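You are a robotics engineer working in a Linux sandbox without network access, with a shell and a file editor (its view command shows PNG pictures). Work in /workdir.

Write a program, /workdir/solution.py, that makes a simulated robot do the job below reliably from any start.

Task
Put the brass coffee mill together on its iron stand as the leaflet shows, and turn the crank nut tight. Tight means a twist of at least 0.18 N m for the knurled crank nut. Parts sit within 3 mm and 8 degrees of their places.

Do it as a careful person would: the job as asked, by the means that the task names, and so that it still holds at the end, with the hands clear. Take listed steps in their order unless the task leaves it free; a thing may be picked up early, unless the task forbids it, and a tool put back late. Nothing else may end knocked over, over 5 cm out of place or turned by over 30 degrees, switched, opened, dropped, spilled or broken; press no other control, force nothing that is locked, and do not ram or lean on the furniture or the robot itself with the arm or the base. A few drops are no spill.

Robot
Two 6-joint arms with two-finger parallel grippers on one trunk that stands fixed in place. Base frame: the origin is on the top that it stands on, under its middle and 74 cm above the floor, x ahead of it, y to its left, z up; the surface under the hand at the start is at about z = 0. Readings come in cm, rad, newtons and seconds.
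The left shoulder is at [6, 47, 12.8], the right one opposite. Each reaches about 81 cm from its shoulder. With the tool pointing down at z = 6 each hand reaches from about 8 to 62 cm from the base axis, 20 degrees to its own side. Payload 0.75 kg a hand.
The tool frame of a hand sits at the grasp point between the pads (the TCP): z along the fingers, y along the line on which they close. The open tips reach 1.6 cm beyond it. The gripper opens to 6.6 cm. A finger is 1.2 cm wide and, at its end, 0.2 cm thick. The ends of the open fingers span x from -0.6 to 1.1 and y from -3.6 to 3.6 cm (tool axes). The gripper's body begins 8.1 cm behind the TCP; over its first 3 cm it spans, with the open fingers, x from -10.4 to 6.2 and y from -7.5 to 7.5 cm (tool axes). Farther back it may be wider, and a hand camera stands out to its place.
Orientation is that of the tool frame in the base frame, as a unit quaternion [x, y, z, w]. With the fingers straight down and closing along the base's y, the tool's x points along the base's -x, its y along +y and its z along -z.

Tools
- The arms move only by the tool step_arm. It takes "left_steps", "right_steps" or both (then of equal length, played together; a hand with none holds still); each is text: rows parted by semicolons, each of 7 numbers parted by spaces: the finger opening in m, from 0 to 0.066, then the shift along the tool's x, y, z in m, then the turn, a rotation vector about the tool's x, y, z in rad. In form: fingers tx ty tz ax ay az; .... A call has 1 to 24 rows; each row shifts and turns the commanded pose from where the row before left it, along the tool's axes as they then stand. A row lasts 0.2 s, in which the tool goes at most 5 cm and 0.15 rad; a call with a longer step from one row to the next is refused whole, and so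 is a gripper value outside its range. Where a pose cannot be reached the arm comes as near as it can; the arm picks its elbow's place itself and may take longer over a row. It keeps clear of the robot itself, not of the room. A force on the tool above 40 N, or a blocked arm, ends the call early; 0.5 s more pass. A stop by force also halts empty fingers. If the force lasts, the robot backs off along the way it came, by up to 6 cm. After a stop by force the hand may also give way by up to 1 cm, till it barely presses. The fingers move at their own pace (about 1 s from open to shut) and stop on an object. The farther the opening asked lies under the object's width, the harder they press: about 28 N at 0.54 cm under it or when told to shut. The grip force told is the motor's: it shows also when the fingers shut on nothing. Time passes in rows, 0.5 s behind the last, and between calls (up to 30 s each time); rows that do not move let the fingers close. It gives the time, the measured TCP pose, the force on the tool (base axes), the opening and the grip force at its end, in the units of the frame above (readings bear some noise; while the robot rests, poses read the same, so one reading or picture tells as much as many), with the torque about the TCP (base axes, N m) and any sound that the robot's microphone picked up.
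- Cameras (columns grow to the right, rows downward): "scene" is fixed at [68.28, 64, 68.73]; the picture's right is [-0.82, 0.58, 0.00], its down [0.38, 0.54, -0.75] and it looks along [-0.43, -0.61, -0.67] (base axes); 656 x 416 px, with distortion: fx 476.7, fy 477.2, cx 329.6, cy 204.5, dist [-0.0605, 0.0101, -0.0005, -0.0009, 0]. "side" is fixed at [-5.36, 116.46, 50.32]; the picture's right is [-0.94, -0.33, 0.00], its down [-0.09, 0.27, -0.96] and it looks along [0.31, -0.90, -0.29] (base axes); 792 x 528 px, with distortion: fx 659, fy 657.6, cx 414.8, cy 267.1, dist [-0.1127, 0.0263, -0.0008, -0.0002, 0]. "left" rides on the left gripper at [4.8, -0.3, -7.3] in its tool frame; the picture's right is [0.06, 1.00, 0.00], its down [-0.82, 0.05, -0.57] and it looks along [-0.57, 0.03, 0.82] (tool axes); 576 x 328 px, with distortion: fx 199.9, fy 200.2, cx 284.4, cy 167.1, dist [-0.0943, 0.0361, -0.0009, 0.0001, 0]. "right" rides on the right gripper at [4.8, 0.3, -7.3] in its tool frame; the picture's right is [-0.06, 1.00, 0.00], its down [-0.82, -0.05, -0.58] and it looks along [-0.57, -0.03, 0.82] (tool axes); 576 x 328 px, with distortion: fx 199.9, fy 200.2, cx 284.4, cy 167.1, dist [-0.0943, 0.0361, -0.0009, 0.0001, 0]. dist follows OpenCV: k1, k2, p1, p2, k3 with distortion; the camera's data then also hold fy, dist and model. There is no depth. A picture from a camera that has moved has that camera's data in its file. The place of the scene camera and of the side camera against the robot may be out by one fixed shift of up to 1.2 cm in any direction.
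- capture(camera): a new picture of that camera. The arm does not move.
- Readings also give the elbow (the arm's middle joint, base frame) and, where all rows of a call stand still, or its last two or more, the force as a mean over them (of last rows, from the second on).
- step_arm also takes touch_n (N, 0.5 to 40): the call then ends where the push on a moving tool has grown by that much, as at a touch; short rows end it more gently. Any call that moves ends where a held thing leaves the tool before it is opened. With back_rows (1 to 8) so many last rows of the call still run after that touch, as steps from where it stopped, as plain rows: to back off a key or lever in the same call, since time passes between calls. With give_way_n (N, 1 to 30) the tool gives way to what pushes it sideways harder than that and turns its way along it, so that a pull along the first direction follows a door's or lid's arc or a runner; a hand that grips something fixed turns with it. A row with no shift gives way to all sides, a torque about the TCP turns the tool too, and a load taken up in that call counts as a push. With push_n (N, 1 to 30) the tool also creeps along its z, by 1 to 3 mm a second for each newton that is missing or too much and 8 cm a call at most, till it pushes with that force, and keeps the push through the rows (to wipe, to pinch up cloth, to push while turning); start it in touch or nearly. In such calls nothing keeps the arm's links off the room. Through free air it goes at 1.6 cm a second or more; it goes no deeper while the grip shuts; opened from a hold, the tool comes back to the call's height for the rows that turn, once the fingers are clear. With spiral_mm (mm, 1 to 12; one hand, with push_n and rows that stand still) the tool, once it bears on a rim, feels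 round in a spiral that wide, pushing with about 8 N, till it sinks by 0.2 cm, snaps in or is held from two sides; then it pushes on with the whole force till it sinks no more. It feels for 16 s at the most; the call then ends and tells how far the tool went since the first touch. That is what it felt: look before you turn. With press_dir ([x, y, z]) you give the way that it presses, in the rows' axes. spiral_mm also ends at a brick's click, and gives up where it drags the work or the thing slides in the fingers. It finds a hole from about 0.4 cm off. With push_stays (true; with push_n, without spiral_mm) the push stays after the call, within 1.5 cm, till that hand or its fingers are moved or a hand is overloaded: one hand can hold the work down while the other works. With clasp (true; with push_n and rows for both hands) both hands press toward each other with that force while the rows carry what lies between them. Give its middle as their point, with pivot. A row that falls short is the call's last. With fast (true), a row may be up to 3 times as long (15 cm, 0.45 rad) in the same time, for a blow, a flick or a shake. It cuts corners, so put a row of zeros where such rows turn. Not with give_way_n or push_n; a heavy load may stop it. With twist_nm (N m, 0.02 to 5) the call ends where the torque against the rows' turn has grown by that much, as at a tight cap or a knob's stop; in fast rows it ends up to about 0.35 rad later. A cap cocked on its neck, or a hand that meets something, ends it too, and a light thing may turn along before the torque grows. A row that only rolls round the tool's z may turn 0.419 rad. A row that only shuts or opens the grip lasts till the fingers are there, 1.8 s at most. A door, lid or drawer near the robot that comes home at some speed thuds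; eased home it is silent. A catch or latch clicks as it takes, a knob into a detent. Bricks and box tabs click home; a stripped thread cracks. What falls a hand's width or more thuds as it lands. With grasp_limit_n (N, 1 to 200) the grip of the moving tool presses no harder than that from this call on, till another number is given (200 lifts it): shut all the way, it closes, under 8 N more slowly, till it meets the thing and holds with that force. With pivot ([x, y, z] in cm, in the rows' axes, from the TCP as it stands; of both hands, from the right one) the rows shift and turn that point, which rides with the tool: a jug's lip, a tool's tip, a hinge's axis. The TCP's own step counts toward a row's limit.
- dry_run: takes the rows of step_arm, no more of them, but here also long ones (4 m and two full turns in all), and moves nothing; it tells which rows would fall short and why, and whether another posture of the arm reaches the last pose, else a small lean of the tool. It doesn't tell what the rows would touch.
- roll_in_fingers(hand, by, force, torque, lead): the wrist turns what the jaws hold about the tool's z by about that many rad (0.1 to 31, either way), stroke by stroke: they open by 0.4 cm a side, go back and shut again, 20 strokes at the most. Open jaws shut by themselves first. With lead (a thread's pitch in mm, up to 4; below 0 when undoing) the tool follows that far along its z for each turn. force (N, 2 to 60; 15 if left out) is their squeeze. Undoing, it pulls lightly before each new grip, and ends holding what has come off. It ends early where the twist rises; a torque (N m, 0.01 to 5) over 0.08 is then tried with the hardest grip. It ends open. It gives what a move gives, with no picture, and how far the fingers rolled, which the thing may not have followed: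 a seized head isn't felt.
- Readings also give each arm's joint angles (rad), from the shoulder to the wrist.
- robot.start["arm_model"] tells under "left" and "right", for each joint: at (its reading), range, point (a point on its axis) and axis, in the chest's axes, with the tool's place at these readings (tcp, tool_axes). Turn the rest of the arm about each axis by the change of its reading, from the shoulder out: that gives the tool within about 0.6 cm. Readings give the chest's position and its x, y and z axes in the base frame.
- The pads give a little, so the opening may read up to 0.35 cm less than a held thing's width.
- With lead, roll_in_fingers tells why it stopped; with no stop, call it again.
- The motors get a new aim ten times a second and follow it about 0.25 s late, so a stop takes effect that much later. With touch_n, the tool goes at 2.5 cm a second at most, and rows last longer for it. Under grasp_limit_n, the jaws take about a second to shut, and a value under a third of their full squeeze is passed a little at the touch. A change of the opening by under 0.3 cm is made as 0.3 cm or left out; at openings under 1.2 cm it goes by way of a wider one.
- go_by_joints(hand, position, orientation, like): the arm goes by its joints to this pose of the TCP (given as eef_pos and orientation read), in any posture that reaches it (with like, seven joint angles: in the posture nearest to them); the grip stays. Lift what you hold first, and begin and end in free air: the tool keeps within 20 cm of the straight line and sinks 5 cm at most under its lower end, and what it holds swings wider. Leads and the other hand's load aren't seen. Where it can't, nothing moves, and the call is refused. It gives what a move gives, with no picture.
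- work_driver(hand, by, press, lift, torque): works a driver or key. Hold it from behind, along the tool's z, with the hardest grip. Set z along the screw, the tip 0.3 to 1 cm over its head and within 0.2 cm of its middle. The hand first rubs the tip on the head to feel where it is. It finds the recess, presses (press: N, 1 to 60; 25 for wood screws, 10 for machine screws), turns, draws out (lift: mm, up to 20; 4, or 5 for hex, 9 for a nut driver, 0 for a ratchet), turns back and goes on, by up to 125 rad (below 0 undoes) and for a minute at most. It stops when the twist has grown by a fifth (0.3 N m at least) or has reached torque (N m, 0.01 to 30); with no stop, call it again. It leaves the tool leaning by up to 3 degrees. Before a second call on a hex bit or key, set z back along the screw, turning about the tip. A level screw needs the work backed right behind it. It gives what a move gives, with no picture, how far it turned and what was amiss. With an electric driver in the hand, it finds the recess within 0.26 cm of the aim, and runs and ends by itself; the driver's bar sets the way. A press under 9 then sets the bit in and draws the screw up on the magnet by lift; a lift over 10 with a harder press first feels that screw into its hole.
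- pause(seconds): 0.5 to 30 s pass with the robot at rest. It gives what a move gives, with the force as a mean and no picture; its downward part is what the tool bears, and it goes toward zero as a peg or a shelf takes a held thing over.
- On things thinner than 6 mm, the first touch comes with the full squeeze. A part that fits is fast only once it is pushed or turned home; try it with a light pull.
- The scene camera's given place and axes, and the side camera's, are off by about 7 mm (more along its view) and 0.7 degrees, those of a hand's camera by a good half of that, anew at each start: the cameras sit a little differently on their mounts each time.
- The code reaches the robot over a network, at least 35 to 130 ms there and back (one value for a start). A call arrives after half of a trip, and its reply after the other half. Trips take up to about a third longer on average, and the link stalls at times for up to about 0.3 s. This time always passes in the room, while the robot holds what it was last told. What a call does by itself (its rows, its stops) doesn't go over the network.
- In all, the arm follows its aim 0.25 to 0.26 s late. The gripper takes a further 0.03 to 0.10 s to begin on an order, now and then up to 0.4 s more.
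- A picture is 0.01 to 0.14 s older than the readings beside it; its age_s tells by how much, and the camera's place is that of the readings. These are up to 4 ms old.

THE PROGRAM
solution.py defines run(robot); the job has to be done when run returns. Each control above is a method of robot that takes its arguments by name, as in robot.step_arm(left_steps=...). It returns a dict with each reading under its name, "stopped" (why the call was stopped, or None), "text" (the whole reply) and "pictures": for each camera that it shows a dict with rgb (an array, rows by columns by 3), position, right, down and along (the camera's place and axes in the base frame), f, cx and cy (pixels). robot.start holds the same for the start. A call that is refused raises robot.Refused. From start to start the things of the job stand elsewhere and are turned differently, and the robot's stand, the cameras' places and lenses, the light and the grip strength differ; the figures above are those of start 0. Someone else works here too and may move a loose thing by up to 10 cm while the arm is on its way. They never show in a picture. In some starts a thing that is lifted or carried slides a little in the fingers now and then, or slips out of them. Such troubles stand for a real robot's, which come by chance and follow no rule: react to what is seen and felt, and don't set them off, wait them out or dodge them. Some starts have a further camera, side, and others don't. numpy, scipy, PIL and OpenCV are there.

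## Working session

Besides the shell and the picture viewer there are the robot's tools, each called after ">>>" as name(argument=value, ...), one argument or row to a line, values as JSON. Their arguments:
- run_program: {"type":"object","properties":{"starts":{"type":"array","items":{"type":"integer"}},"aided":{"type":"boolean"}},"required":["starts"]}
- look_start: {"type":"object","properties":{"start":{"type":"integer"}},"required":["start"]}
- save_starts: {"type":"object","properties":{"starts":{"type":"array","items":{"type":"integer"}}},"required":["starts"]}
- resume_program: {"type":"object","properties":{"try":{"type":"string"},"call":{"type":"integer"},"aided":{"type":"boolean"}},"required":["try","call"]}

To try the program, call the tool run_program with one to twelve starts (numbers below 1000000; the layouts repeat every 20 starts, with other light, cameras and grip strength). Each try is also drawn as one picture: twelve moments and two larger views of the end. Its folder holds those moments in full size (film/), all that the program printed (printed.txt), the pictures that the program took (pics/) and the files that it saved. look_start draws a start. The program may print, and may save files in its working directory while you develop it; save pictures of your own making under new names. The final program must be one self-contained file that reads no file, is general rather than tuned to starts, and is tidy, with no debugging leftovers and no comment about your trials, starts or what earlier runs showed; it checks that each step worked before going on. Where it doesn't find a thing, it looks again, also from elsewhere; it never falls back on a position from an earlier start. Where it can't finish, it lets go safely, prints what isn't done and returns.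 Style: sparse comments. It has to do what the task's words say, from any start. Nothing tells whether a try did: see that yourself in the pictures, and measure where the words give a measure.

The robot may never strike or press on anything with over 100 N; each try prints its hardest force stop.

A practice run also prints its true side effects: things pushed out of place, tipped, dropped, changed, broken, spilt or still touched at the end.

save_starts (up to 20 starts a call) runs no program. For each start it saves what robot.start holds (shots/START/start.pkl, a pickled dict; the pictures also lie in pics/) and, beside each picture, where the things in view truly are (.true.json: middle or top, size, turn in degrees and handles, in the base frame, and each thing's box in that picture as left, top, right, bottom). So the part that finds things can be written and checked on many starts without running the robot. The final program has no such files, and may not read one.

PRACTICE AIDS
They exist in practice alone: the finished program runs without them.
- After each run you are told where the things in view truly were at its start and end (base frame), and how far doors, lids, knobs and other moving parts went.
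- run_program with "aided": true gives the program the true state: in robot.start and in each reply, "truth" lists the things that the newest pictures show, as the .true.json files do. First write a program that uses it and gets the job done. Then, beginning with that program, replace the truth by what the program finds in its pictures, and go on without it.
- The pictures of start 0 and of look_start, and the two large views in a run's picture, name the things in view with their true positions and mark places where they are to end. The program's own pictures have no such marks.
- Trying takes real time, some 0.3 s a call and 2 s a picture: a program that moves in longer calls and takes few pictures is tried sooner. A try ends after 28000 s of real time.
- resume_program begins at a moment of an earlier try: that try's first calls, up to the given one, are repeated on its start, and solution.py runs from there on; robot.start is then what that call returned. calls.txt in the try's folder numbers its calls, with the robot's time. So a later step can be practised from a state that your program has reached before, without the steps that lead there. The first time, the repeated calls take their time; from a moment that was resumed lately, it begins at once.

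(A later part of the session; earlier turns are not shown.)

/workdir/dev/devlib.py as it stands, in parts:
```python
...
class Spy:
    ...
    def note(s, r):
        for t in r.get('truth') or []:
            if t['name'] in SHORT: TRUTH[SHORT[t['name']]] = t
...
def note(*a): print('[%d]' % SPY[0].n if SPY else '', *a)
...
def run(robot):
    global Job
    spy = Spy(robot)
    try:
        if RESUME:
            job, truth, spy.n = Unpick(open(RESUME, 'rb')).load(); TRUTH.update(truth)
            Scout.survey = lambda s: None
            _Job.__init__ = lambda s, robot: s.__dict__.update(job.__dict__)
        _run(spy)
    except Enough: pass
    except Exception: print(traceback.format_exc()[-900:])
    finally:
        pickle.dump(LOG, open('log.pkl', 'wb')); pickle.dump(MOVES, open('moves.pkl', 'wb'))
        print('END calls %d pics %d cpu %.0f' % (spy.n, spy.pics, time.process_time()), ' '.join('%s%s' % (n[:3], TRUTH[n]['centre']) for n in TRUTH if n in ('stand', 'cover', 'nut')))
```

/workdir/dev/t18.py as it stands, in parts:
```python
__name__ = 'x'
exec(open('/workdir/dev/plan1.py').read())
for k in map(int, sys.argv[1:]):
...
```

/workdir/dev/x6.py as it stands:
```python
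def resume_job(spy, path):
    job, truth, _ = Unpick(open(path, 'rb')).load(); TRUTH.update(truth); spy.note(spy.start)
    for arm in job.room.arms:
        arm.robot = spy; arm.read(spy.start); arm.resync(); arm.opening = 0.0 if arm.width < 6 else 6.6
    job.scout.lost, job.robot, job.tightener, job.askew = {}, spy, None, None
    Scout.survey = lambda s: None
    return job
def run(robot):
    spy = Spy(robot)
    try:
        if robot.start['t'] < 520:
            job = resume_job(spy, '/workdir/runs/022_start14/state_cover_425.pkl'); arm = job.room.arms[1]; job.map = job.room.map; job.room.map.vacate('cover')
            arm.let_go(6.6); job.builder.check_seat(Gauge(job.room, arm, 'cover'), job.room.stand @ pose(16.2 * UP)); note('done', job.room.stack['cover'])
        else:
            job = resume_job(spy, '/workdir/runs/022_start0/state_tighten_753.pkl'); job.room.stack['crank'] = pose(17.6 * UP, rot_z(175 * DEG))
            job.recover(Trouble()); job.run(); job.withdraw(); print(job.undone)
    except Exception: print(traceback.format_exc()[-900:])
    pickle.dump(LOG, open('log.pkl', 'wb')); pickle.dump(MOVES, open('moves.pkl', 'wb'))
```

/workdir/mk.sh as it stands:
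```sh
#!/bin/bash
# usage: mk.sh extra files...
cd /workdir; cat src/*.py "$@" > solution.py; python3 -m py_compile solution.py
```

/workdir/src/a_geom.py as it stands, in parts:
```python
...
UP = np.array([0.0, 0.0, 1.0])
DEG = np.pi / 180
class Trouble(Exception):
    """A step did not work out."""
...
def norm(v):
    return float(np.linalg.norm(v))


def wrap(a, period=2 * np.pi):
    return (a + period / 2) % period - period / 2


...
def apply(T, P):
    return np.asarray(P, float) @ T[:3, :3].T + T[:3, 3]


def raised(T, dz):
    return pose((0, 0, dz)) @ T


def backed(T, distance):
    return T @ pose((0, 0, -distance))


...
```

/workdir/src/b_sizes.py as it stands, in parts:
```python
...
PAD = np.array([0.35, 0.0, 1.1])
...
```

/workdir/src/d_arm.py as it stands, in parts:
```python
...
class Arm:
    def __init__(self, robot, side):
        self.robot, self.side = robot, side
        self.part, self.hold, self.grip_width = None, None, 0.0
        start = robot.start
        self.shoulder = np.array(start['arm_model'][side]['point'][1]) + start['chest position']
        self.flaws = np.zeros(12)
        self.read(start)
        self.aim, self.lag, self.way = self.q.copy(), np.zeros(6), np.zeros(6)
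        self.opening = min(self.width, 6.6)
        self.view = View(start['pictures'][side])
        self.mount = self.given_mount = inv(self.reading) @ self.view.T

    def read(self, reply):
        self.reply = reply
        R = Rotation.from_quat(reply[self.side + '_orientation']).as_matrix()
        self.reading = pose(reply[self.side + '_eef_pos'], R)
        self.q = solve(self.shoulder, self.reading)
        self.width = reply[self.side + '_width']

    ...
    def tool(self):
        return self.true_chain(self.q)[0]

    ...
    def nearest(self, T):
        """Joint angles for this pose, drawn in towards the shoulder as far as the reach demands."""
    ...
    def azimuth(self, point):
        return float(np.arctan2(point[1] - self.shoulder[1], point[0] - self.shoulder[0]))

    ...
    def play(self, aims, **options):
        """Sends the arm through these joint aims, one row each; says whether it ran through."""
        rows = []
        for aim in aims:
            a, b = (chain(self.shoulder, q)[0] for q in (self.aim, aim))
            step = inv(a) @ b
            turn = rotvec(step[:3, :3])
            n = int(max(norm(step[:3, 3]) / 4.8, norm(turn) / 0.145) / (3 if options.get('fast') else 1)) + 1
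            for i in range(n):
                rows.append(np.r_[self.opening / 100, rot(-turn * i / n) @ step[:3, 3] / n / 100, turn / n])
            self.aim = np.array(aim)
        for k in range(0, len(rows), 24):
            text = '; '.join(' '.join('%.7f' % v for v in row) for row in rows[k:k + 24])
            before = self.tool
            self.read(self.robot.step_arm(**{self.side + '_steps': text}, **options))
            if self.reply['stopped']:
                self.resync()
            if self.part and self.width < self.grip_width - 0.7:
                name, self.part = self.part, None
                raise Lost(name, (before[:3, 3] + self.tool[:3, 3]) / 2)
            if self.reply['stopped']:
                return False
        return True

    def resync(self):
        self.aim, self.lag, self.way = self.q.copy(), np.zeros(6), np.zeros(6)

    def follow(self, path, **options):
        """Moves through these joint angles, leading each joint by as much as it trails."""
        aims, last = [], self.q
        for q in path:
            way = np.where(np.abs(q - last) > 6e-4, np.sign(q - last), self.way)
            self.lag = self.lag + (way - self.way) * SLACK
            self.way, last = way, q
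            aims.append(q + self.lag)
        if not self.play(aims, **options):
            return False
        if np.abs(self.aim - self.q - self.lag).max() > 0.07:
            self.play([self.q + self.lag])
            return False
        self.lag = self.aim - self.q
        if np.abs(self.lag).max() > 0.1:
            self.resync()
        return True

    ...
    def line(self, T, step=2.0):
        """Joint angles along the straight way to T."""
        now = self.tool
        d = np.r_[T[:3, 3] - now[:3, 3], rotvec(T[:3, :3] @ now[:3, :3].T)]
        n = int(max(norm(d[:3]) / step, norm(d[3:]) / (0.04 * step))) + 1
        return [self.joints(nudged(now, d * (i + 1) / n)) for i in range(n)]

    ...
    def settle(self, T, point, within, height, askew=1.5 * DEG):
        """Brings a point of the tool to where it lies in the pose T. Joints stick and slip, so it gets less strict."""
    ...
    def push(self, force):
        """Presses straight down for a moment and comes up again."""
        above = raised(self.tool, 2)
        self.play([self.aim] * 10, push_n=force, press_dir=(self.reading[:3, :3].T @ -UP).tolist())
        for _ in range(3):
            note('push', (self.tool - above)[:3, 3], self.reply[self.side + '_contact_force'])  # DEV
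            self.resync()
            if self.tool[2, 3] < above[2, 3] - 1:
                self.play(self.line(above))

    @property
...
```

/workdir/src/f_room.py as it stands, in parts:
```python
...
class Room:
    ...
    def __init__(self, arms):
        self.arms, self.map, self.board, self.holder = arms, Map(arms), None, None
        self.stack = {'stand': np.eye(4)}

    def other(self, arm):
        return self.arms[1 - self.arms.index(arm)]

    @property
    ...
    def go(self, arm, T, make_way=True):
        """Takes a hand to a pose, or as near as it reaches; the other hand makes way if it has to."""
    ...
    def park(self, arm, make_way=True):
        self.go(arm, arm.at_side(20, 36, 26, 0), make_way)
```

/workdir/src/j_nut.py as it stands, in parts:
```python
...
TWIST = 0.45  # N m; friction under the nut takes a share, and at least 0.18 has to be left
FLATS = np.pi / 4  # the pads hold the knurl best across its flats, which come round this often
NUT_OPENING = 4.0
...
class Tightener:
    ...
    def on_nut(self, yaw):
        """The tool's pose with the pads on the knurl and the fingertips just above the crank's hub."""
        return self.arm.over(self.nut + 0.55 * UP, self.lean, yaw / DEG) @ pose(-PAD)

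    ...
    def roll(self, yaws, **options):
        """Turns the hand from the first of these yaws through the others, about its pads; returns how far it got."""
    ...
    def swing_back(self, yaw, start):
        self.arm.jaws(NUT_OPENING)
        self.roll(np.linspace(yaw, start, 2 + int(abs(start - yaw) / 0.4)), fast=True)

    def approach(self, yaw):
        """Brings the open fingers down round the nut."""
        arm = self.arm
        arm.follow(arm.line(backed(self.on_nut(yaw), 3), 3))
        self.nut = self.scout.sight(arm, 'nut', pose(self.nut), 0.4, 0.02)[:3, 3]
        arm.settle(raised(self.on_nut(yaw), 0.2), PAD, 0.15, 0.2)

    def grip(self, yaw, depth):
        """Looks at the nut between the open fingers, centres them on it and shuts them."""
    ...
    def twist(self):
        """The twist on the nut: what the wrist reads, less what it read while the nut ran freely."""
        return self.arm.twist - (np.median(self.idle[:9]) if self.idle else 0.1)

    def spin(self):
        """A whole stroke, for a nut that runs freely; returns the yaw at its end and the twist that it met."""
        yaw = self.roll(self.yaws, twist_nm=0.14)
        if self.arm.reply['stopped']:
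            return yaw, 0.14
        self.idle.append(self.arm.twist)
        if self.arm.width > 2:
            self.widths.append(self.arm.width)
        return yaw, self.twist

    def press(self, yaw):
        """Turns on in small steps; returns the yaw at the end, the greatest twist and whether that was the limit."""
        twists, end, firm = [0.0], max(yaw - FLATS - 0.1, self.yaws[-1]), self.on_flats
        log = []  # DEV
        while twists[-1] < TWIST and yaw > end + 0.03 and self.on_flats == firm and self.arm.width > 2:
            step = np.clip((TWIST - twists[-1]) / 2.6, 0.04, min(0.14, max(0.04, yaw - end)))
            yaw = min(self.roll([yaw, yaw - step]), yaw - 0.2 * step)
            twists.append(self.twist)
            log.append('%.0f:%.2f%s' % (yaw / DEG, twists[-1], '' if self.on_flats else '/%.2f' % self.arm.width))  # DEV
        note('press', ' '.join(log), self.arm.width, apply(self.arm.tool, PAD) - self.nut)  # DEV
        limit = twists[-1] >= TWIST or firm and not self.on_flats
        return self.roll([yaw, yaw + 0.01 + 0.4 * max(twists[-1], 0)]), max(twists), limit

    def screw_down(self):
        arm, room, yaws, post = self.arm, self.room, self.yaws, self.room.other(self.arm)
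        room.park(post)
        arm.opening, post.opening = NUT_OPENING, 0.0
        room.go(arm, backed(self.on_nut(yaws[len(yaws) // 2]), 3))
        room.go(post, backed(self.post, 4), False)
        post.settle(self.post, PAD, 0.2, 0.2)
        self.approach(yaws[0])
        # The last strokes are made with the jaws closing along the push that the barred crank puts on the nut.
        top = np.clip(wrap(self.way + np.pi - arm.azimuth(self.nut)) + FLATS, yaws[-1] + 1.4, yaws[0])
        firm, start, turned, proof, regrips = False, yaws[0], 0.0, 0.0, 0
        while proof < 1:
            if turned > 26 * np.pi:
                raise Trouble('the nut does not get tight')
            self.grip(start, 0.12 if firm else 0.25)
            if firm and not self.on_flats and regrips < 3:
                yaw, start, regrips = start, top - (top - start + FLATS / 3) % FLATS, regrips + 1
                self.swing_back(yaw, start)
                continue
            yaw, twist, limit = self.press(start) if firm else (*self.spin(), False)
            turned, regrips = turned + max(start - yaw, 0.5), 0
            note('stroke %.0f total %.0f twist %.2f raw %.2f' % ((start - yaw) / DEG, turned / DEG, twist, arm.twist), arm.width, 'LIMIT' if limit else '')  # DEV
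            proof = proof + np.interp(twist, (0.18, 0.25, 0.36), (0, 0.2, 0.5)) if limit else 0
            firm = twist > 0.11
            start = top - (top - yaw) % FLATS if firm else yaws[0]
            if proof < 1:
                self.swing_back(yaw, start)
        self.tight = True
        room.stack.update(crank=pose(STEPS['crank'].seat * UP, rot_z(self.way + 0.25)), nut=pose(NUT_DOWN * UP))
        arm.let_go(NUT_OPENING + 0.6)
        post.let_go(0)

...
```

>>> resume_program(
  try="022_start14",
  call=491,
  aided=true,
)

```text
start 14: the program ran to its end; ended at 510 s after 21 calls; force stops 0; side effects: none; picture: runs/029_start14/film.png
truly, at the start (base frame, cm): iron mill stand middle [19.0, -8.9, 3.0], turned 170.0 degrees; brass grounds cup middle [14.1, 12.0, 3.6], turned -139.0 degrees; brass burr housing middle [14.0, 20.0, 2.5], turned -90.0 degrees; steel burr spindle middle [29.0, -16.0, 8.4], turned -90.0 degrees; steel ring burr middle [4.6, -8.9, 1.2], turned 97.0 degrees; engraved hopper barrel middle [31.8, -6.2, 4.7], turned -89.0 degrees; spoked spindle bearing middle [25.7, 29.9, 1.4], turned -122.0 degrees; domed mill cover middle [35.0, -31.4, 2.1], turned 122.0 degrees; brass mill crank middle [18.9, -22.0, 2.9], turned -17.0 degrees; knurled crank nut middle [27.8, 5.6, 2.1], turned -99.0 degrees; coffee mill leaflet middle [47.8, -3.0, 13.3], turned -90.0 degrees; white prep board middle [22.0, -3.0, 1.3], turned -90.0 degrees; olive soap middle [29.0, -46.0, 1.4], turned -90.0 degrees; checked napkin middle [47.3, -45.9, 2.9], its own corners [[49.6, -46.9, 0.1], [45.4, -58.5, 0.1], [51.9, -48.1, 0.8], [46.5, -32.6, 0.1]], 17% lying open; oblong dish middle [21.0, -46.0, 1.0], turned -90.0 degrees
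truly, at the end (base frame, cm): iron mill stand middle [19.0, -8.9, 3.0], turned 170.0 degrees; brass grounds cup middle [18.9, -8.9, 5.0], turned -145.0 degrees; brass burr housing middle [18.8, -8.9, 7.9], turned -120.0 degrees; steel burr spindle middle [18.8, -8.8, 13.7], turned -100.0 degrees; engraved hopper barrel middle [18.8, -8.8, 12.7], turned -95.0 degrees; spoked spindle bearing middle [18.8, -8.7, 17.0], turned -100.0 degrees; domed mill cover middle [18.8, -8.7, 17.4], turned 163.0 degrees; brass mill crank middle [18.9, -22.0, 2.9], turned -17.0 degrees; knurled crank nut middle [27.8, 5.6, 2.1], turned -99.0 degrees; white prep board middle [22.0, -3.0, 1.3], turned -90.0 degrees; coffee mill leaflet middle [47.8, -3.0, 13.3], turned -90.0 degrees
[4] gauge cover bearing [-0.07  0.06  0.98] t1.3 true [-0.01  0.08  0.95] t1/0 [[65, 68, 82], [58, 53, 72]] 
[15] push [ 0.14  0.54 -2.88] [0.3, 1.0, 24.0]
[16] push [-0.19 -0.74 -2.77] [-1.3, -6.3, -2.9]
[17] push [-0.05  0.09 -0.89] [-0.2, 0.2, -3.5]
[21] gauge cover bearing [ 0.03  0.1  -0.12] t3.2 true [ 0.02 -0.05 -0.05] t0/0 [[69, 71, 78], [58, 45, 56]] 
[21] done [[ 1.    0.   -0.02  0.05]
 [ 0.    1.    0.05  0.1 ]
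 [ 0.02 -0.05  1.   15.4 ]
 [ 0.    0.    0.    1.  ]]
```

>>> resume_program(
  try="022_start0",
  call=1024,
  aided=true,
)

```text
start 0: the program ran to its end; ended at 2354 s after 1399 calls; force stops 0; side effects: none; picture: runs/030_start0/film.png
truly, at the start (base frame, cm): iron mill stand middle [33.1, -0.6, 3.0], turned -84.0 degrees; brass grounds cup middle [35.4, 33.6, 3.1], turned -32.0 degrees; brass burr housing middle [29.0, 25.0, 2.5], turned -90.0 degrees; steel burr spindle middle [44.0, -11.0, 8.4], turned -90.0 degrees; steel ring burr middle [28.9, 10.0, 2.4], turned -45.0 degrees; engraved hopper barrel middle [45.2, -4.1, 4.7], turned -91.0 degrees; spoked spindle bearing middle [51.2, 29.8, 2.6], turned -41.0 degrees; domed mill cover middle [47.8, -26.8, 2.1], turned 29.0 degrees; brass mill crank middle [39.6, -19.8, 2.9], turned 76.0 degrees; knurled crank nut middle [44.1, 10.7, 2.1], turned -113.0 degrees; white prep board middle [37.0, 2.0, 1.3], turned -90.0 degrees; coffee mill leaflet middle [62.8, 2.0, 13.3], turned -90.0 degrees; oblong dish middle [36.0, -41.0, 1.0], turned -90.0 degrees; olive soap middle [44.0, -41.0, 1.4], turned -90.0 degrees
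truly, at the end (base frame, cm): iron mill stand middle [33.0, -0.6, 3.0], turned -84.0 degrees; brass grounds cup middle [33.0, -0.6, 5.0], turned -131.0 degrees; brass burr housing middle [32.8, -0.6, 7.9], turned -130.0 degrees; engraved hopper barrel middle [32.8, -0.6, 12.7], turned -103.0 degrees; spoked spindle bearing middle [32.8, -0.6, 17.0], turned -109.0 degrees; domed mill cover middle [32.8, -0.6, 17.4], turned 35.0 degrees; brass mill crank middle [33.7, -4.1, 20.2], turned -76.0 degrees; knurled crank nut middle [32.8, -0.6, 20.5], turned -64.0 degrees
.01] 2.45 | n-c 9 cr 154 t1 [32.8, -0.5, 20.5]
[1309] stroke 80 total 4137 twist 0.08 raw 0.18 2.45 
[1316] nut [33.05 -0.44 19.68] 0.70 [ 0.12  0.23 -0.15] 2.48 | n-c 11 cr 78 t0 [32.9, -0.5, 20.5]
[1317] stroke 81 total 4218 twist 0.05 raw 0.16 2.33 
[1326] nut [33.02 -0.43 19.69] 0.75 [0.04 0.08 0.21] 2.33 | n-c 12 cr 5 t0 [32.8, -0.6, 20.5]
[1327] stroke 81 total 4299 twist -0.07 raw 0.04 2.33 
[1333] nut [33.07 -0.51 19.72] 0.73 [ 0.02 -0.03  0.02] 2.48 | n-c 12 cr -71 t0 [32.8, -0.6, 20.5]
[1334] stroke 80 total 4379 twist 0.04 raw 0.14 2.48 
[1341] nut [33.02 -0.52 19.68] 0.75 [-0.01 -0.06 -0.24] 2.48 | n-c 12 cr -152 t0 [32.8, -0.6, 20.5]
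[1342] stroke 80 total 4459 twist -0.02 raw 0.09 2.48 
[1349] nut [33.01 -0.5  19.72] 0.74 [-0.04  0.07  0.06] 2.33 | n-c 12 cr -176 t0 [32.7, -0.6, 20.5]
[1350] stroke 80 total 4539 twist 0.05 raw 0.15 2.33 
[1355] nut [33.02 -0.51 19.72] 0.71 [-0.05 -0.13  0.01] 2.45 | n-c 12 cr 104 t0 [32.7, -0.5, 20.5]
[1356] stroke 80 total 4619 twist -0.01 raw 0.09 2.33 
[1361] nut [33.08 -0.55 19.71] 0.77 [ 0.04 -0.03  0.12] 2.45 | n-c 13 cr 13 t0 [32.9, -0.6, 20.5]
[1362] stroke 80 total 4699 twist 0.01 raw 0.11 2.33 
Setback: the nut does not get tight
[1364] setback
[1369] CHECKPOINT tighten t 2317 cpu 12
Setback: the left hand was stopped on its way
[1371] setback
[1376] CHECKPOINT tighten t 2326 cpu 12
Setback: the left hand was stopped on its way
[1378] setback
[1383] CHECKPOINT tighten t 2334 cpu 13
Setback: the left hand was stopped on its way
[1385] setback
[1390] CHECKPOINT tighten t 2343 cpu 13
Setback: the left hand was stopped on its way
[1392] setback
[1397] CHECKPOINT tighten t 2350 cpu 13
Setback: the left hand was stopped on its way
[1399] setback
Traceback (most recent call last):
  File "solution.py", line 2022, in run
    job.recover(Trouble()); job.run(); job.withdraw(); print(job.undone)
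                            ~~~~~~~^^
  File "solution.py", line 1881, in run
    self.advance()
    ~~~~~~~~~~~~^^
  File "solution.py", line 1858, in advance
    self.tightener.screw_down()
    ~~~~~~~~~~~~~~~~~~~~~~~~~^^
  File "solution.py", line 1781, in screw_down
    room.park(post)
    ~~~~~~~~~^^^^^^
  File "solution.py", line 1097, in park
    self.go(arm, arm.at_side(20, 36, 26, 0), make_way)
    ~~~~~~~^^^^^^^^^^^^^^^^^^^^^^^^^^^^^^^^^^^^^^^^^^^
  File "solution.py", line 1094, in go
    raise Trouble('the %s hand was stopped on its way' % arm.side)
<run_path>.Trouble: the left hand was stopped on its way
```

```bash
cd /workdir; cut -c1-200 runs/030_start0/printed.txt | head -70; grep -n "Setback\|STOP\|TEXT" runs/030_start0/printed.txt | cut -c1-220 | head -20
```

```text
[4] CHECKPOINT tighten t 1024 cpu 1
[4] post right 12 0.4 -1.0 turn 75 cost 8.0
[10] sight nut [-0.39  0.27 -0.7 ] tilt 1 score 0.70 like 0.30
[17] nut [33.17 -0.4  19.68] 0.75 [-0.   -0.02  0.12] 2.33 | n-c 83 cr 157 t1 [32.9, -0.5, 20.5]
[18] stroke 81 total 81 twist 0.00 raw 0.25 2.33 
[23] nut [33.17 -0.43 19.71] 0.75 [ 0.02 -0.03  0.09] 2.48 | n-c 15 cr 150 t1 [32.9, -0.5, 20.5]
[24]   STOPPED stopped in row 3 (right hand): the torque grew by the amount asked
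[24] stroke 14 total 110 twist 0.14 raw -0.13 2.48 
[36] nut [33.27 -0.47 19.68] 0.79 [-0.14 -0.16 -0.07] 2.51 | n-c 10 cr 146 t1 [32.9, -0.5, 20.5]
[43] nut [33.27 -0.52 19.7 ] 0.76 [0.13 0.25 0.  ] 2.33 | n-c 10 cr 156 t1 [32.8, -0.6, 20.5]
[47]   STOPPED stopped in row 1 (right hand): the held thing left the tool
[47] press -13:-0.17 -21:-0.09 -29:0.02 -38:-0.28/0.00 0.0 [0.36 0.29 0.71]
[48] stroke 32 total 142 twist 0.02 raw -0.07 0.0 LIMIT
[56] nut [33.16 -0.51 19.73] 0.72 [-0.02 -0.03  0.37] 2.48 | n-c 8 cr 160 t1 [32.9, -0.6, 20.5]
[57]   STOPPED stopped in row 10 (right hand): the held thing left the tool
[57] stroke 70 total 212 twist 0.14 raw -0.03 0.0 
[65] nut [33.41 -0.56 19.73] 0.78 [-0.    0.02  0.08] 2.48 | n-c 8 cr 147 t0 [33.1, -0.6, 20.5]
[73] nut [33.42 -0.6  19.69] 0.71 [ 0.02  0.05 -0.  ] 2.33 | n-c 8 cr 147 t1 [33.0, -0.5, 20.5]
[77] press -24:-0.09 -31:0.16 -38:0.15 -44:0.10/2.45 2.45 [ 0.23 -0.27  0.54]
[78] stroke 27 total 241 twist 0.16 raw 0.05 2.42 LIMIT
[85] nut [33.37 -0.67 19.67] 0.71 [ 0.   -0.07  0.18] 2.33 | n-c 9 cr 165 t0 [33.1, -0.7, 20.5]
[91] press -6:-0.17 -14:-0.19 -22:-0.17 -30:0.06 -37:0.15 -44:0.11/2.42 2.42 [ 0.07 -0.37  0.74]
[92] stroke 44 total 285 twist 0.15 raw 0.12 2.42 LIMIT
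[99] nut [33.41 -0.69 19.7 ] 0.77 [-0.05 -0.03  0.13] 2.48 | n-c 8 cr 139 t0 [33.0, -0.7, 20.5]
[108] nut [33.42 -0.72 19.69] 0.69 [ 0.06  0.04 -0.09] 2.45 | n-c 8 cr 139 t0 [33.1, -0.7, 20.5]
[115] nut [33.29 -0.67 19.7 ] 0.72 [0.14 0.04 0.2 ] 2.33 | n-c 8 cr 140 t0 [33.2, -0.7, 20.4]
[118] press 11:0.18 5:0.11 -3:0.04/2.45 2.45 [ 0.01 -0.16  0.76]
[119] stroke 20 total 313 twist 0.18 raw 0.01 2.42 LIMIT
[125] nut [33.42 -0.72 19.69] 0.78 [ 0.   -0.07 -0.11] 2.51 | n-c 8 cr 139 t0 [33.1, -0.7, 20.4]
[133] nut [33.45 -0.76 19.71] 0.71 [-0.14 -0.15 -0.11] 2.33 | n-c 11 cr 144 t0 [33.1, -0.7, 20.5]
[137] press -24:-0.02 -32:0.10 -40:0.17 -46:0.18/2.45 2.45 [-0.19 -0.39  0.4 ]
[138] stroke 25 total 342 twist 0.18 raw 0.02 2.45 LIMIT
[147] nut [33.39 -0.7  19.7 ] 0.78 [-0.04 -0.03 -0.  ] 2.51 | n-c 10 cr 139 t0 [33.0, -0.7, 20.5]
[154] nut [33.43 -0.77 19.69] 0.72 [ 0.   -0.04 -0.1 ] 2.45 | n-c 10 cr 139 t0 [33.1, -0.7, 20.5]
[160] nut [33.3  -0.66 19.71] 0.74 [ 0.14 -0.03  0.09] 2.36 | n-c 10 cr 139 t0 [33.2, -0.8, 20.5]
[162] press 11:0.12 3:0.09/2.42 2.42 [ 0.12 -0.1   0.62]
[163] stroke 13 total 371 twist 0.12 raw 0.06 2.39 LIMIT
[176] nut [33.39 -0.71 19.71] 0.77 [0.06 0.01 0.43] 2.48 | n-c 9 cr 139 t0 [33.1, -0.8, 20.4]
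[183] nut [33.42 -0.76 19.68] 0.76 [-0.02 -0.03  0.04] 2.45 | n-c 9 cr 139 t0 [33.1, -0.8, 20.5]
[192] nut [33.31 -0.71 19.7 ] 0.73 [0.01 0.01 0.38] 2.33 | n-c 9 cr 139 t0 [33.1, -0.8, 20.5]
[195] press 13:0.16 6:0.10 -1:0.05/2.45 2.45 [-0.02 -0.1   0.97]
[196] stroke 20 total 399 twist 0.16 raw 0.05 2.42 LIMIT
[204] nut [33.41 -0.73 19.7 ] 0.77 [-0.05 -0.12 -0.06] 2.51 | n-c 8 cr 139 t0 [33.1, -0.8, 20.4]
[210] nut [33.46 -0.81 19.7 ] 0.72 [-0.   -0.04  0.1 ] 2.42 | n-c 9 cr 139 t0 [33.1, -0.8, 20.5]
[220] nut [33.34 -0.72 19.69] 0.74 [ 0.02 -0.06 -0.21] 2.42 | n-c 9 cr 139 t0 [33.1, -0.8, 20.4]
[228] nut [33.34 -0.63 19.7 ] 0.78 [-0.03 -0.08 -0.16] 2.51 | n-c 10 cr 140 t1 [33.0, -0.7, 20.5]
[230] press -8:-0.07/2.48 -16:-0.16 2.33 [ 0.15 -0.04  0.42]
[231] stroke 16 total 428 twist 0.00 raw -0.14 2.33 
[237] nut [33.26 -0.67 19.7 ] 0.75 [-0.01  0.06 -0.13] 2.45 | n-c 9 cr 152 t0 [33.0, -0.7, 20.5]
[238]   STOPPED stopped in row 3 (right hand): the torque grew by the amount asked
[238] stroke 16 total 457 twist 0.14 raw -0.10 2.45 
[243] nut [33.29 -0.7  19.7 ] 0.76 [ 0.01  0.05 -0.01] 2.45 | n-c 8 cr 137 t0 [33.0, -0.7, 20.5]
[250] nut [33.37 -0.73 19.7 ] 0.79 [-0.06  0.11 -0.17] 2.48 | n-c 10 cr 137 t1 [32.9, -0.7, 20.5]
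[257] nut [33.25 -0.64 19.7 ] 0.74 [-0.06 -0.13 -0.01] 2.33 | n-c 10 cr 139 t1 [32.9, -0.8, 20.5]
[261] press 15:-0.04 7:0.16 1:0.17 -6:0.11/2.45 2.45 [-0.24 -0.32  0.53]
[262] stroke 26 total 485 twist 0.17 raw 0.05 2.42 LIMIT
[270] nut [33.41 -0.72 19.69] 0.80 [-0.07 -0.04 -0.16] 2.51 | n-c 8 cr 137 t1 [33.0, -0.7, 20.5]
[278] nut [33.45 -0.73 19.7 ] 0.74 [-0.03 -0.03  0.04] 2.33 | n-c 8 cr 145 t0 [33.1, -0.6, 20.5]
[282] press -26:-0.06 -34:0.20 -39:0.18 -45:0.14/2.45 2.45 [-0.13 -0.3   0.54]
[283] stroke 24 total 514 twist 0.20 raw 0.05 2.45 LIMIT
[290] nut [33.34 -0.81 19.73] 0.77 [ 0.04 -0.04  0.09] 2.45 | n-c 9 cr 178 t0 [33.1, -0.8, 20.5]
[296] nut [33.36 -0.8  19.7 ] 0.75 [-0.05 -0.16 -0.02] 2.48 | n-c 9 cr 178 t0 [33.1, -0.8, 20.5]
[304] nut [33.32 -0.77 19.7 ] 0.73 [0.07 0.09 0.02] 2.42 | n-c 10 cr -146 t0 [33.1, -0.8, 20.5]
[312] nut [33.41 -0.82 19.72] 0.72 [-0.09 -0.17  0.02] 2.33 | n-c 9 cr -152 t0 [33.1, -0.9, 20.5]
[319] press -5:-0.16 -13:-0.15 -21:-0.22 -29:-0.20 -37:-0.21 -45:-0.21 -48:-0.17 2.33 [-0.14 -0.04  0.7 ]
[320] stroke 51 total 565 twist 0.00 raw -0.05 2.33 
[326] nut [33.24 -0.69 19.71] 0.75 [0.1  0.17 0.06] 2.48 | n-c 9 cr 158 t0 [33.1, -0.8, 20.5]
[327]   STOPPED stopped in row 4 (right hand): the torque grew by the amount asked
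[327] stroke 23 total 593 twist 0.14 raw -0.06 2.48 
[334] nut [33.35 -0.71 19.73] 0.77 [ 0.02 -0.1  -0.1 ] 2.48 | n-c 8 cr 138 t0 [33.1, -0.8, 20.5]
7:[24]   STOPPED stopped in row 3 (right hand): the torque grew by the amount asked
11:[47]   STOPPED stopped in row 1 (right hand): the held thing left the tool
15:[57]   STOPPED stopped in row 10 (right hand): the held thing left the tool
50:[238]   STOPPED stopped in row 3 (right hand): the torque grew by the amount asked
68:[327]   STOPPED stopped in row 4 (right hand): the torque grew by the amount asked
72:[344]   STOPPED stopped in row 1 (right hand): the held thing left the tool
76:[351]   STOPPED stopped in row 3 (right hand): the torque grew by the amount asked
87:[395]   STOPPED stopped in row 1 (right hand): the held thing left the tool
91:[404]   STOPPED stopped in row 3 (right hand): the torque grew by the amount asked
106:[477]   STOPPED stopped in row 1 (right hand): the held thing left the tool
111:[496]   STOPPED stopped in row 4 (right hand): the torque grew by the amount asked
133:[599]   STOPPED stopped in row 6 (right hand): the torque grew by the amount asked
150:[687]   STOPPED stopped in row 1 (right hand): the held thing left the tool
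154:[697]   STOPPED stopped in row 8 (right hand): the held thing left the tool
158:[712]   STOPPED stopped in row 1 (right hand): the held thing left the tool
161:[720]   STOPPED stopped in row 8 (right hand): the held thing left the tool
192:[871]   STOPPED stopped in row 1 (right hand): the held thing left the tool
196:[880]   STOPPED stopped in row 4 (right hand): the torque grew by the amount asked
217:[979]   STOPPED stopped in row 4 (right hand): the torque grew by the amount asked
234:[1057]   STOPPED stopped in row 10 (right hand): the torque grew by the amount asked
```

View /workdir/runs/030_start0/film.png

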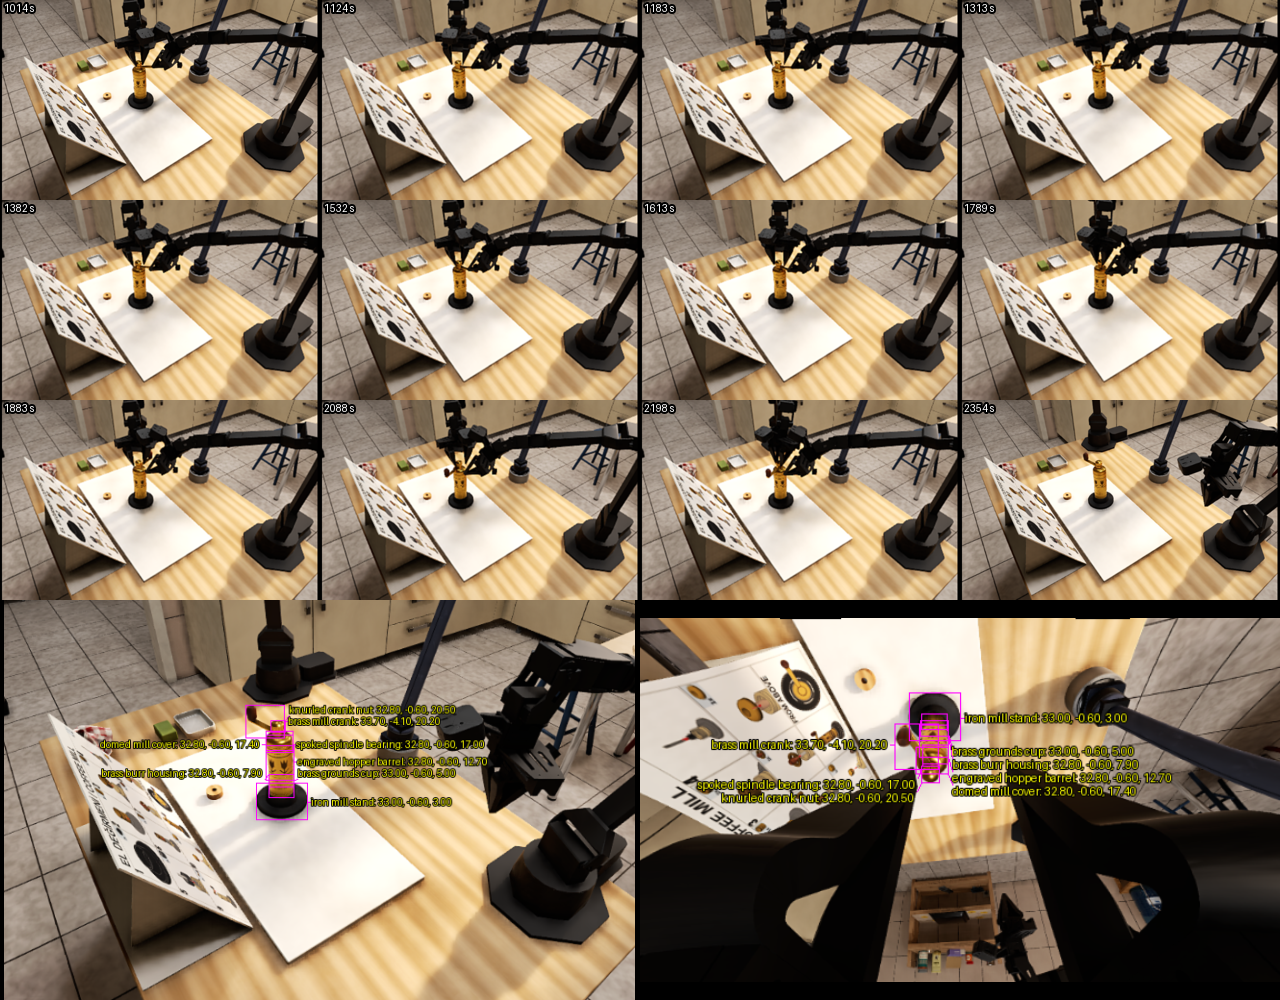

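```bash
cd /workdir && python3 - <<'EOF'
def sub(path, old, new):
    s = open(path).read()
    assert s.count(old) == 1, (path, old, s.count(old))
    open(path, 'w').write(s.replace(old, new))
A='src/d_arm.py'
sub(A, "        self.robot, self.side = robot, side\n", "        self.robot, self.side, self.other = robot, side, None\n")
sub(A, """            if self.reply['stopped']:
                self.resync()
            if self.part and""", """            self.other.read(self.reply)
            self.other.lag = self.other.aim - self.other.q
            if self.reply['stopped']:
                self.resync()
                self.other.resync()
            if self.part and""")
sub(A, """            self.play([self.q + self.lag])
            return False
""", """            self.play([self.q + self.lag])
            self.resync()
            return False
""")
sub(A, """        above = raised(self.tool, 2)
        self.play([self.aim] * 10, push_n=force, press_dir=(self.reading[:3, :3].T @ -UP).tolist())
        for _ in range(3):
            note('push', (self.tool - above)[:3, 3], self.reply[self.side + '_contact_force'])  # DEV
            self.resync()
            if self.tool[2, 3] < above[2, 3] - 1:
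                self.play(self.line(above))
""", """        clear = self.tool[2, 3] + 0.5
        before = self.tool  # DEV
        self.play([self.aim] * 10, push_n=force, press_dir=(self.reading[:3, :3].T @ -UP).tolist())
        for rise in (force / 7 + 1, 2, 2, 0):
            note('push', (self.tool - before)[:3, 3], self.reply[self.side + '_contact_force'])  # DEV
            self.resync()
            if rise and self.tool[2, 3] < clear:
                self.play([self.nearest(raised(self.tool, rise * share)) for share in (0.33, 0.67, 1)])
""")
R='src/f_room.py'
sub(R, """        self.stack = {'stand': np.eye(4)}

    def other(self, arm):
        return self.arms[1 - self.arms.index(arm)]
""", """        self.stack = {'stand': np.eye(4)}
        arms[0].other, arms[1].other = arms[1], arms[0]
""")
import re, glob
for p in glob.glob('src/*.py') + ['dev/plan1.py']:
    s = open(p).read()
    t = re.sub(r'(?:self\.room|room|self)\.other\((self\.arm|\w+)\)', r'\1.other', s)
    if t != s: open(p, 'w').write(t)
N='src/j_nut.py'
sub(N, """        self.roll(np.linspace(yaw, start, 2 + int(abs(start - yaw) / 0.4)), fast=True)
""", """        self.roll(np.linspace(yaw, start, 2 + int(abs(start - yaw) / 0.4)), fast=True)
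        if start > yaw + 0.3:
            self.idle.append(-self.arm.twist)
""")
sub(N, "what the wrist reads, less what it read while the nut ran freely.", "what the wrist reads, less what it read while it turned freely.")
sub(N, "np.median(self.idle[:9]) if self.idle else 0.1)", "np.median([0.1, 0.1] + self.idle[:20]))")
s = open(N).read()
a = s.index("    def press(self, yaw):"); b = s.index("        self.tight = True")
s = s[:a] + '''    def press(self, yaw):
        """Turns on in small steps until the twist is reached or the jaws are forced apart.

        Returns the yaw at the end, that of the knurl's flats, the greatest twist, and whether it met a limit."""
        twists, flats, end, firm = [0.0], yaw, max(yaw - FLATS - 0.1, self.yaws[-1]), self.on_flats
        log = []  # DEV
        while twists[-1] < TWIST and yaw > end + 0.03 and self.on_flats == firm and self.arm.width > 2:
            step = min(np.interp(twists[-1], (0.05, 0.25), (0.13, 0.05)), max(0.04, yaw - end))
            yaw = min(self.roll([yaw, yaw - step]), yaw - 0.2 * step)
            twists.append(self.twist)
            flats = yaw if max(twists) < 0.07 else flats
            log.append('%.0f:%.2f%s' % (yaw / DEG, twists[-1], '' if self.on_flats else '/%.2f' % self.arm.width))  # DEV
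        note('press', ' '.join(log), self.arm.width, apply(self.arm.tool, PAD) - self.nut)  # DEV
        limit = twists[-1] >= TWIST or firm and not self.on_flats
        yaw = self.roll([yaw, yaw + 0.02 + 0.45 * max(twists[-1], 0)])
        return yaw, flats if limit else yaw, max(twists), limit

    def screw_down(self):
        arm, room, yaws, post = self.arm, self.room, self.yaws, self.arm.other
        room.park(post)
        arm.opening, post.opening = NUT_OPENING, 0.0
        room.go(arm, backed(self.on_nut(yaws[len(yaws) // 2]), 3))
        room.go(post, backed(self.post, 4), False)
        post.settle(self.post, PAD, 0.2, 0.2)
        self.approach(yaws[0])
        # The last strokes are made with the jaws closing along the push that the barred crank puts on the nut.
        top = np.clip(wrap(self.way + np.pi - arm.azimuth(self.nut)) + FLATS, yaws[-1] + 1.4, yaws[0])
        firm, start, turned, proof, regrips = False, yaws[0], 0.0, 0.0, 0
        while proof < 1:
            if turned > 26 * np.pi:
                raise Trouble('the nut does not get tight')
            if norm(apply(post.tool, PAD) - apply(self.post, PAD)) > 1:
                note('post off', apply(post.tool, PAD) - apply(self.post, PAD))  # DEV
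                post.settle(self.post, PAD, 0.3, 0.3)
            self.grip(start, 0.12 if firm else 0.25)
            if firm and not self.on_flats and regrips < 3:
                yaw, flats, regrips = start, start + FLATS / 3, regrips + 1
            else:
                yaw, flats, twist, limit = self.press(start) if firm else self.spin()
                turned, regrips = turned + max(start - yaw, 0.8), 0
                proof = max(0, proof + (np.interp(twist, (0.15, 0.25, 0.36), (0, 0.2, 0.34)) if limit else -0.1))
                firm = twist > 0.11 or limit or proof > 0
                note('stroke %.0f total %.0f twist %.2f friction %.2f proof %.2f' % ((start - yaw) / DEG, turned / DEG, twist, arm.twist - self.twist, proof), arm.width, 'LIMIT' if limit else '')  # DEV
            start = top - (top - flats) % FLATS if firm else yaws[0]
            if proof < 1:
                self.swing_back(yaw, start)
''' + s[b:]
open(N, 'w').write(s)
sub(N, '''"""A whole stroke, for a nut that runs freely; returns the yaw at its end and the twist that it met."""''', '''"""A whole stroke, for a nut that runs freely; returns the same as press."""''')
sub(N, "            return yaw, 0.14\n", "            return yaw, yaw, 0.14, False\n")
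sub(N, "        return yaw, self.twist\n", "        return yaw, yaw, self.twist, False\n")
s = open('dev/x6.py').read()
s = s.replace("    job.scout.lost,", "    job.room.arms[0].other, job.room.arms[1].other = job.room.arms[::-1]\n    job.scout.lost,").replace("    except Exception:", "    except Enough: pass\n    except Exception:")
s += "MAX_CALLS = 110\n"
open('dev/x6.py', 'w').write(s)
EOF
grep -n "\.other(" src/*.py; ./mk.sh dev/devlib.py dev/x6.py; python3 dev/plan1.py 3 | cut -c1-100
```

```text
3 post right 0 -0.1 -2.1 turn 90 cost 4.2 130@20,17 -133@20,17 130@20,17 -133@20,17 rows 445 cpu 4
```

```bash
cd /workdir && sed -i 's/MAX_CALLS = 110/MAX_CALLS = 160/' dev/x6.py && ./mk.sh dev/devlib.py dev/x6.py
```

```text
(no output)
```

>>> resume_program(
  try="022_start0",
  call=1024,
  aided=true,
)

```text
start 0: the program ran to its end; ended at 1157 s after 132 calls; force stops 0; side effects: none; picture: runs/031_start0/film.png
truly, at the start (base frame, cm): iron mill stand middle [33.1, -0.6, 3.0], turned -84.0 degrees; brass grounds cup middle [35.4, 33.6, 3.1], turned -32.0 degrees; brass burr housing middle [29.0, 25.0, 2.5], turned -90.0 degrees; steel burr spindle middle [44.0, -11.0, 8.4], turned -90.0 degrees; steel ring burr middle [28.9, 10.0, 2.4], turned -45.0 degrees; engraved hopper barrel middle [45.2, -4.1, 4.7], turned -91.0 degrees; spoked spindle bearing middle [51.2, 29.8, 2.6], turned -41.0 degrees; domed mill cover middle [47.8, -26.8, 2.1], turned 29.0 degrees; brass mill crank middle [39.6, -19.8, 2.9], turned 76.0 degrees; knurled crank nut middle [44.1, 10.7, 2.1], turned -113.0 degrees; white prep board middle [37.0, 2.0, 1.3], turned -90.0 degrees; coffee mill leaflet middle [62.8, 2.0, 13.3], turned -90.0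 degrees; oblong dish middle [36.0, -41.0, 1.0], turned -90.0 degrees; olive soap middle [44.0, -41.0, 1.4], turned -90.0 degrees
truly, at the end (base frame, cm): iron mill stand middle [33.1, -0.6, 3.0], turned -84.0 degrees; brass grounds cup middle [33.1, -0.7, 5.0], turned -126.0 degrees; brass burr housing middle [33.1, -0.7, 7.9], turned -124.0 degrees; engraved hopper barrel middle [33.0, -0.7, 12.7], turned -82.0 degrees; spoked spindle bearing middle [33.1, -0.7, 17.0], turned -88.0 degrees; domed mill cover middle [33.1, -0.7, 17.5], turned 62.0 degrees; brass mill crank middle [30.1, 1.3, 20.2], turned 146.0 degrees; knurled crank nut middle [33.1, -0.7, 20.5], turned 154.0 degrees; oblong dish middle [36.0, -41.0, 1.0], turned -90.0 degrees; olive soap middle [44.0, -41.0, 1.4], turned -90.0 degrees
 tighten t 1024 cpu 1
[4] post right 12 0.4 -1.0 turn 75 cost 8.0
[10] sight nut [-0.36  0.23 -0.72] tilt 1 score 0.69 like 0.29
[17] nut [33.16 -0.39 19.72] 0.76 [-0.01 -0.01 -0.24] 2.33 | n-c 84 cr 156 t1 [32.9, -0.5, 20.5]
[18] stroke 81 total 81 twist 0.18 friction 0.10 proof 0.00 2.33 
[25] nut [33.28 -0.66 19.72] 0.66 [-0.05 -0.07  0.15] 2.48 | n-c 17 cr 159 t0 [33.0, -0.5, 20.5]
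[32] nut [33.29 -0.48 19.69] 0.77 [ 0.09 -0.    0.11] 2.33 | n-c 17 cr 159 t0 [33.0, -0.6, 20.5]
[40] press -4:-0.00 -11:0.11 -17:0.13 -23:0.27 -26:0.26 -29:0.29 -31:0.31 -35:0.24/2.42 2.42 [ 0.27 -0.21  0.63]
[41] stroke 31 total 127 twist 0.31 friction 0.10 proof 0.28 2.33 LIMIT
[47] nut [33.32 -0.53 19.7 ] 0.76 [ 0.08 -0.06  0.12] 2.45 | n-c 9 cr 147 t0 [33.1, -0.6, 20.5]
[54] nut [33.25 -0.47 19.72] 0.77 [ 0.06 -0.02 -0.18] 2.48 | n-c 9 cr 147 t1 [33.0, -0.5, 20.5]
[64] nut [33.37 -0.58 19.69] 0.71 [-0.1   0.   -0.04] 2.33 | n-c 10 cr 146 t1 [32.9, -0.5, 20.5]
[68] press -25:0.23 -29:0.34 -31:0.28 -34:0.26/2.42 2.42 [-0.04 -0.25  0.53]
[69] stroke 9 total 173 twist 0.34 friction 0.10 proof 0.59 2.33 LIMIT
[77] nut [33.38 -0.7  19.69] 0.72 [-0.03  0.03 -0.01] 2.33 | n-c 11 cr 145 t1 [32.9, -0.6, 20.4]
[81] press -26:0.28 -28:0.33 -32:0.28 -35:0.23/2.42 2.42 [ 0.11 -0.11  0.54]
[82] stroke 9 total 218 twist 0.33 friction 0.10 proof 0.89 2.36 LIMIT
[89] nut [33.34 -0.76 19.72] 0.71 [-0.02 -0.05 -0.04] 2.48 | n-c 8 cr 159 t0 [33.0, -0.7, 20.5]
[94] nut [33.29 -0.63 19.71] 0.78 [-0.11 -0.19 -0.1 ] 2.33 | n-c 8 cr 159 t1 [33.0, -0.6, 20.5]
[102] press -11:-0.04 -18:0.10 -24:0.22 -27:0.27 -30:0.33 -33:0.32 -36:0.32 -39:0.26/2.45 2.45 [-0.1  -0.51  0.45]
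[103] stroke 28 total 264 twist 0.33 friction 0.10 proof 1.19 2.42 LIMIT
[107] CHECKPOINT check t 1124 cpu 2
[111] offsets {'stand': [0.0, 0.0, 0.0], 'cup': [-0.4, -0.4, 1.5], 'housing': [0.2, -1.5, 2.8], 'barrel': [-1.0, -1.2, 0.7], 'bearing': [-0.6, -1.3, 1.1], 'cover': [-0.3, -1.5, 1.3], 'nut': [-0.8, -0.9, 1.6]} | cup 0,-1 hou 0,-2 bar -1,-2 bea 0,-2 cov 0,-2 nut -1,-1
[114] sight nut [ 0.12 -0.07 -0.12] tilt 1 score 0.76 like 0.36
[120] nut [33.37 -0.72 19.69] 0.77 [ 0.04 -0.08  0.13] 2.48 | n-c 8 cr 146 t0 [33.1, -0.8, 20.5]
[130] offsets {'stand': [0.0, 0.0, 0.0], 'cup': [-0.3, -0.2, 0.4], 'housing': [0.3, -1.7, 2.9], 'barrel': [-0.8, -0.8, 0.7], 'bearing': [-0.3, -1.1, 0.8], 'cover': [-0.2, -1.1, 1.4], 'nut': [-0.7, -0.5, 1.6]} | cup 0,-1 hou 0,-1 bar -1,-1 bea 0,-1 cov 0,-1 nut 0,-1
[130] CHECKPOINT end t 1150 cpu 4
[]
```

```bash
cd /workdir; cut -c1-300 runs/031_start0/printed.txt | head -70
```

```text
[4] CHECKPOINT tighten t 1024 cpu 1
[4] post right 12 0.4 -1.0 turn 75 cost 8.0
[10] sight nut [-0.36  0.23 -0.72] tilt 1 score 0.69 like 0.29
[17] nut [33.16 -0.39 19.72] 0.76 [-0.01 -0.01 -0.24] 2.33 | n-c 84 cr 156 t1 [32.9, -0.5, 20.5]
[18] stroke 81 total 81 twist 0.18 friction 0.10 proof 0.00 2.33 
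[25] nut [33.28 -0.66 19.72] 0.66 [-0.05 -0.07  0.15] 2.48 | n-c 17 cr 159 t0 [33.0, -0.5, 20.5]
[32] nut [33.29 -0.48 19.69] 0.77 [ 0.09 -0.    0.11] 2.33 | n-c 17 cr 159 t0 [33.0, -0.6, 20.5]
[40] press -4:-0.00 -11:0.11 -17:0.13 -23:0.27 -26:0.26 -29:0.29 -31:0.31 -35:0.24/2.42 2.42 [ 0.27 -0.21  0.63]
[41] stroke 31 total 127 twist 0.31 friction 0.10 proof 0.28 2.33 LIMIT
[47] nut [33.32 -0.53 19.7 ] 0.76 [ 0.08 -0.06  0.12] 2.45 | n-c 9 cr 147 t0 [33.1, -0.6, 20.5]
[54] nut [33.25 -0.47 19.72] 0.77 [ 0.06 -0.02 -0.18] 2.48 | n-c 9 cr 147 t1 [33.0, -0.5, 20.5]
[64] nut [33.37 -0.58 19.69] 0.71 [-0.1   0.   -0.04] 2.33 | n-c 10 cr 146 t1 [32.9, -0.5, 20.5]
[68] press -25:0.23 -29:0.34 -31:0.28 -34:0.26/2.42 2.42 [-0.04 -0.25  0.53]
[69] stroke 9 total 173 twist 0.34 friction 0.10 proof 0.59 2.33 LIMIT
[77] nut [33.38 -0.7  19.69] 0.72 [-0.03  0.03 -0.01] 2.33 | n-c 11 cr 145 t1 [32.9, -0.6, 20.4]
[81] press -26:0.28 -28:0.33 -32:0.28 -35:0.23/2.42 2.42 [ 0.11 -0.11  0.54]
[82] stroke 9 total 218 twist 0.33 friction 0.10 proof 0.89 2.36 LIMIT
[89] nut [33.34 -0.76 19.72] 0.71 [-0.02 -0.05 -0.04] 2.48 | n-c 8 cr 159 t0 [33.0, -0.7, 20.5]
[94] nut [33.29 -0.63 19.71] 0.78 [-0.11 -0.19 -0.1 ] 2.33 | n-c 8 cr 159 t1 [33.0, -0.6, 20.5]
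[102] press -11:-0.04 -18:0.10 -24:0.22 -27:0.27 -30:0.33 -33:0.32 -36:0.32 -39:0.26/2.45 2.45 [-0.1  -0.51  0.45]
[103] stroke 28 total 264 twist 0.33 friction 0.10 proof 1.19 2.42 LIMIT
[107] CHECKPOINT check t 1124 cpu 2
[111] offsets {'stand': [0.0, 0.0, 0.0], 'cup': [-0.4, -0.4, 1.5], 'housing': [0.2, -1.5, 2.8], 'barrel': [-1.0, -1.2, 0.7], 'bearing': [-0.6, -1.3, 1.1], 'cover': [-0.3, -1.5, 1.3], 'nut': [-0.8, -0.9, 1.6]} | cup 0,-1 hou 0,-2 bar -1,-2 bea 0,-2 cov 0,-2 nut -1,-1
[114] sight nut [ 0.12 -0.07 -0.12] tilt 1 score 0.76 like 0.36
[120] nut [33.37 -0.72 19.69] 0.77 [ 0.04 -0.08  0.13] 2.48 | n-c 8 cr 146 t0 [33.1, -0.8, 20.5]
[130] offsets {'stand': [0.0, 0.0, 0.0], 'cup': [-0.3, -0.2, 0.4], 'housing': [0.3, -1.7, 2.9], 'barrel': [-0.8, -0.8, 0.7], 'bearing': [-0.3, -1.1, 0.8], 'cover': [-0.2, -1.1, 1.4], 'nut': [-0.7, -0.5, 1.6]} | cup 0,-1 hou 0,-1 bar -1,-1 bea 0,-1 cov 0,-1 nut 0,-1
[130] CHECKPOINT end t 1150 cpu 4
[]
```

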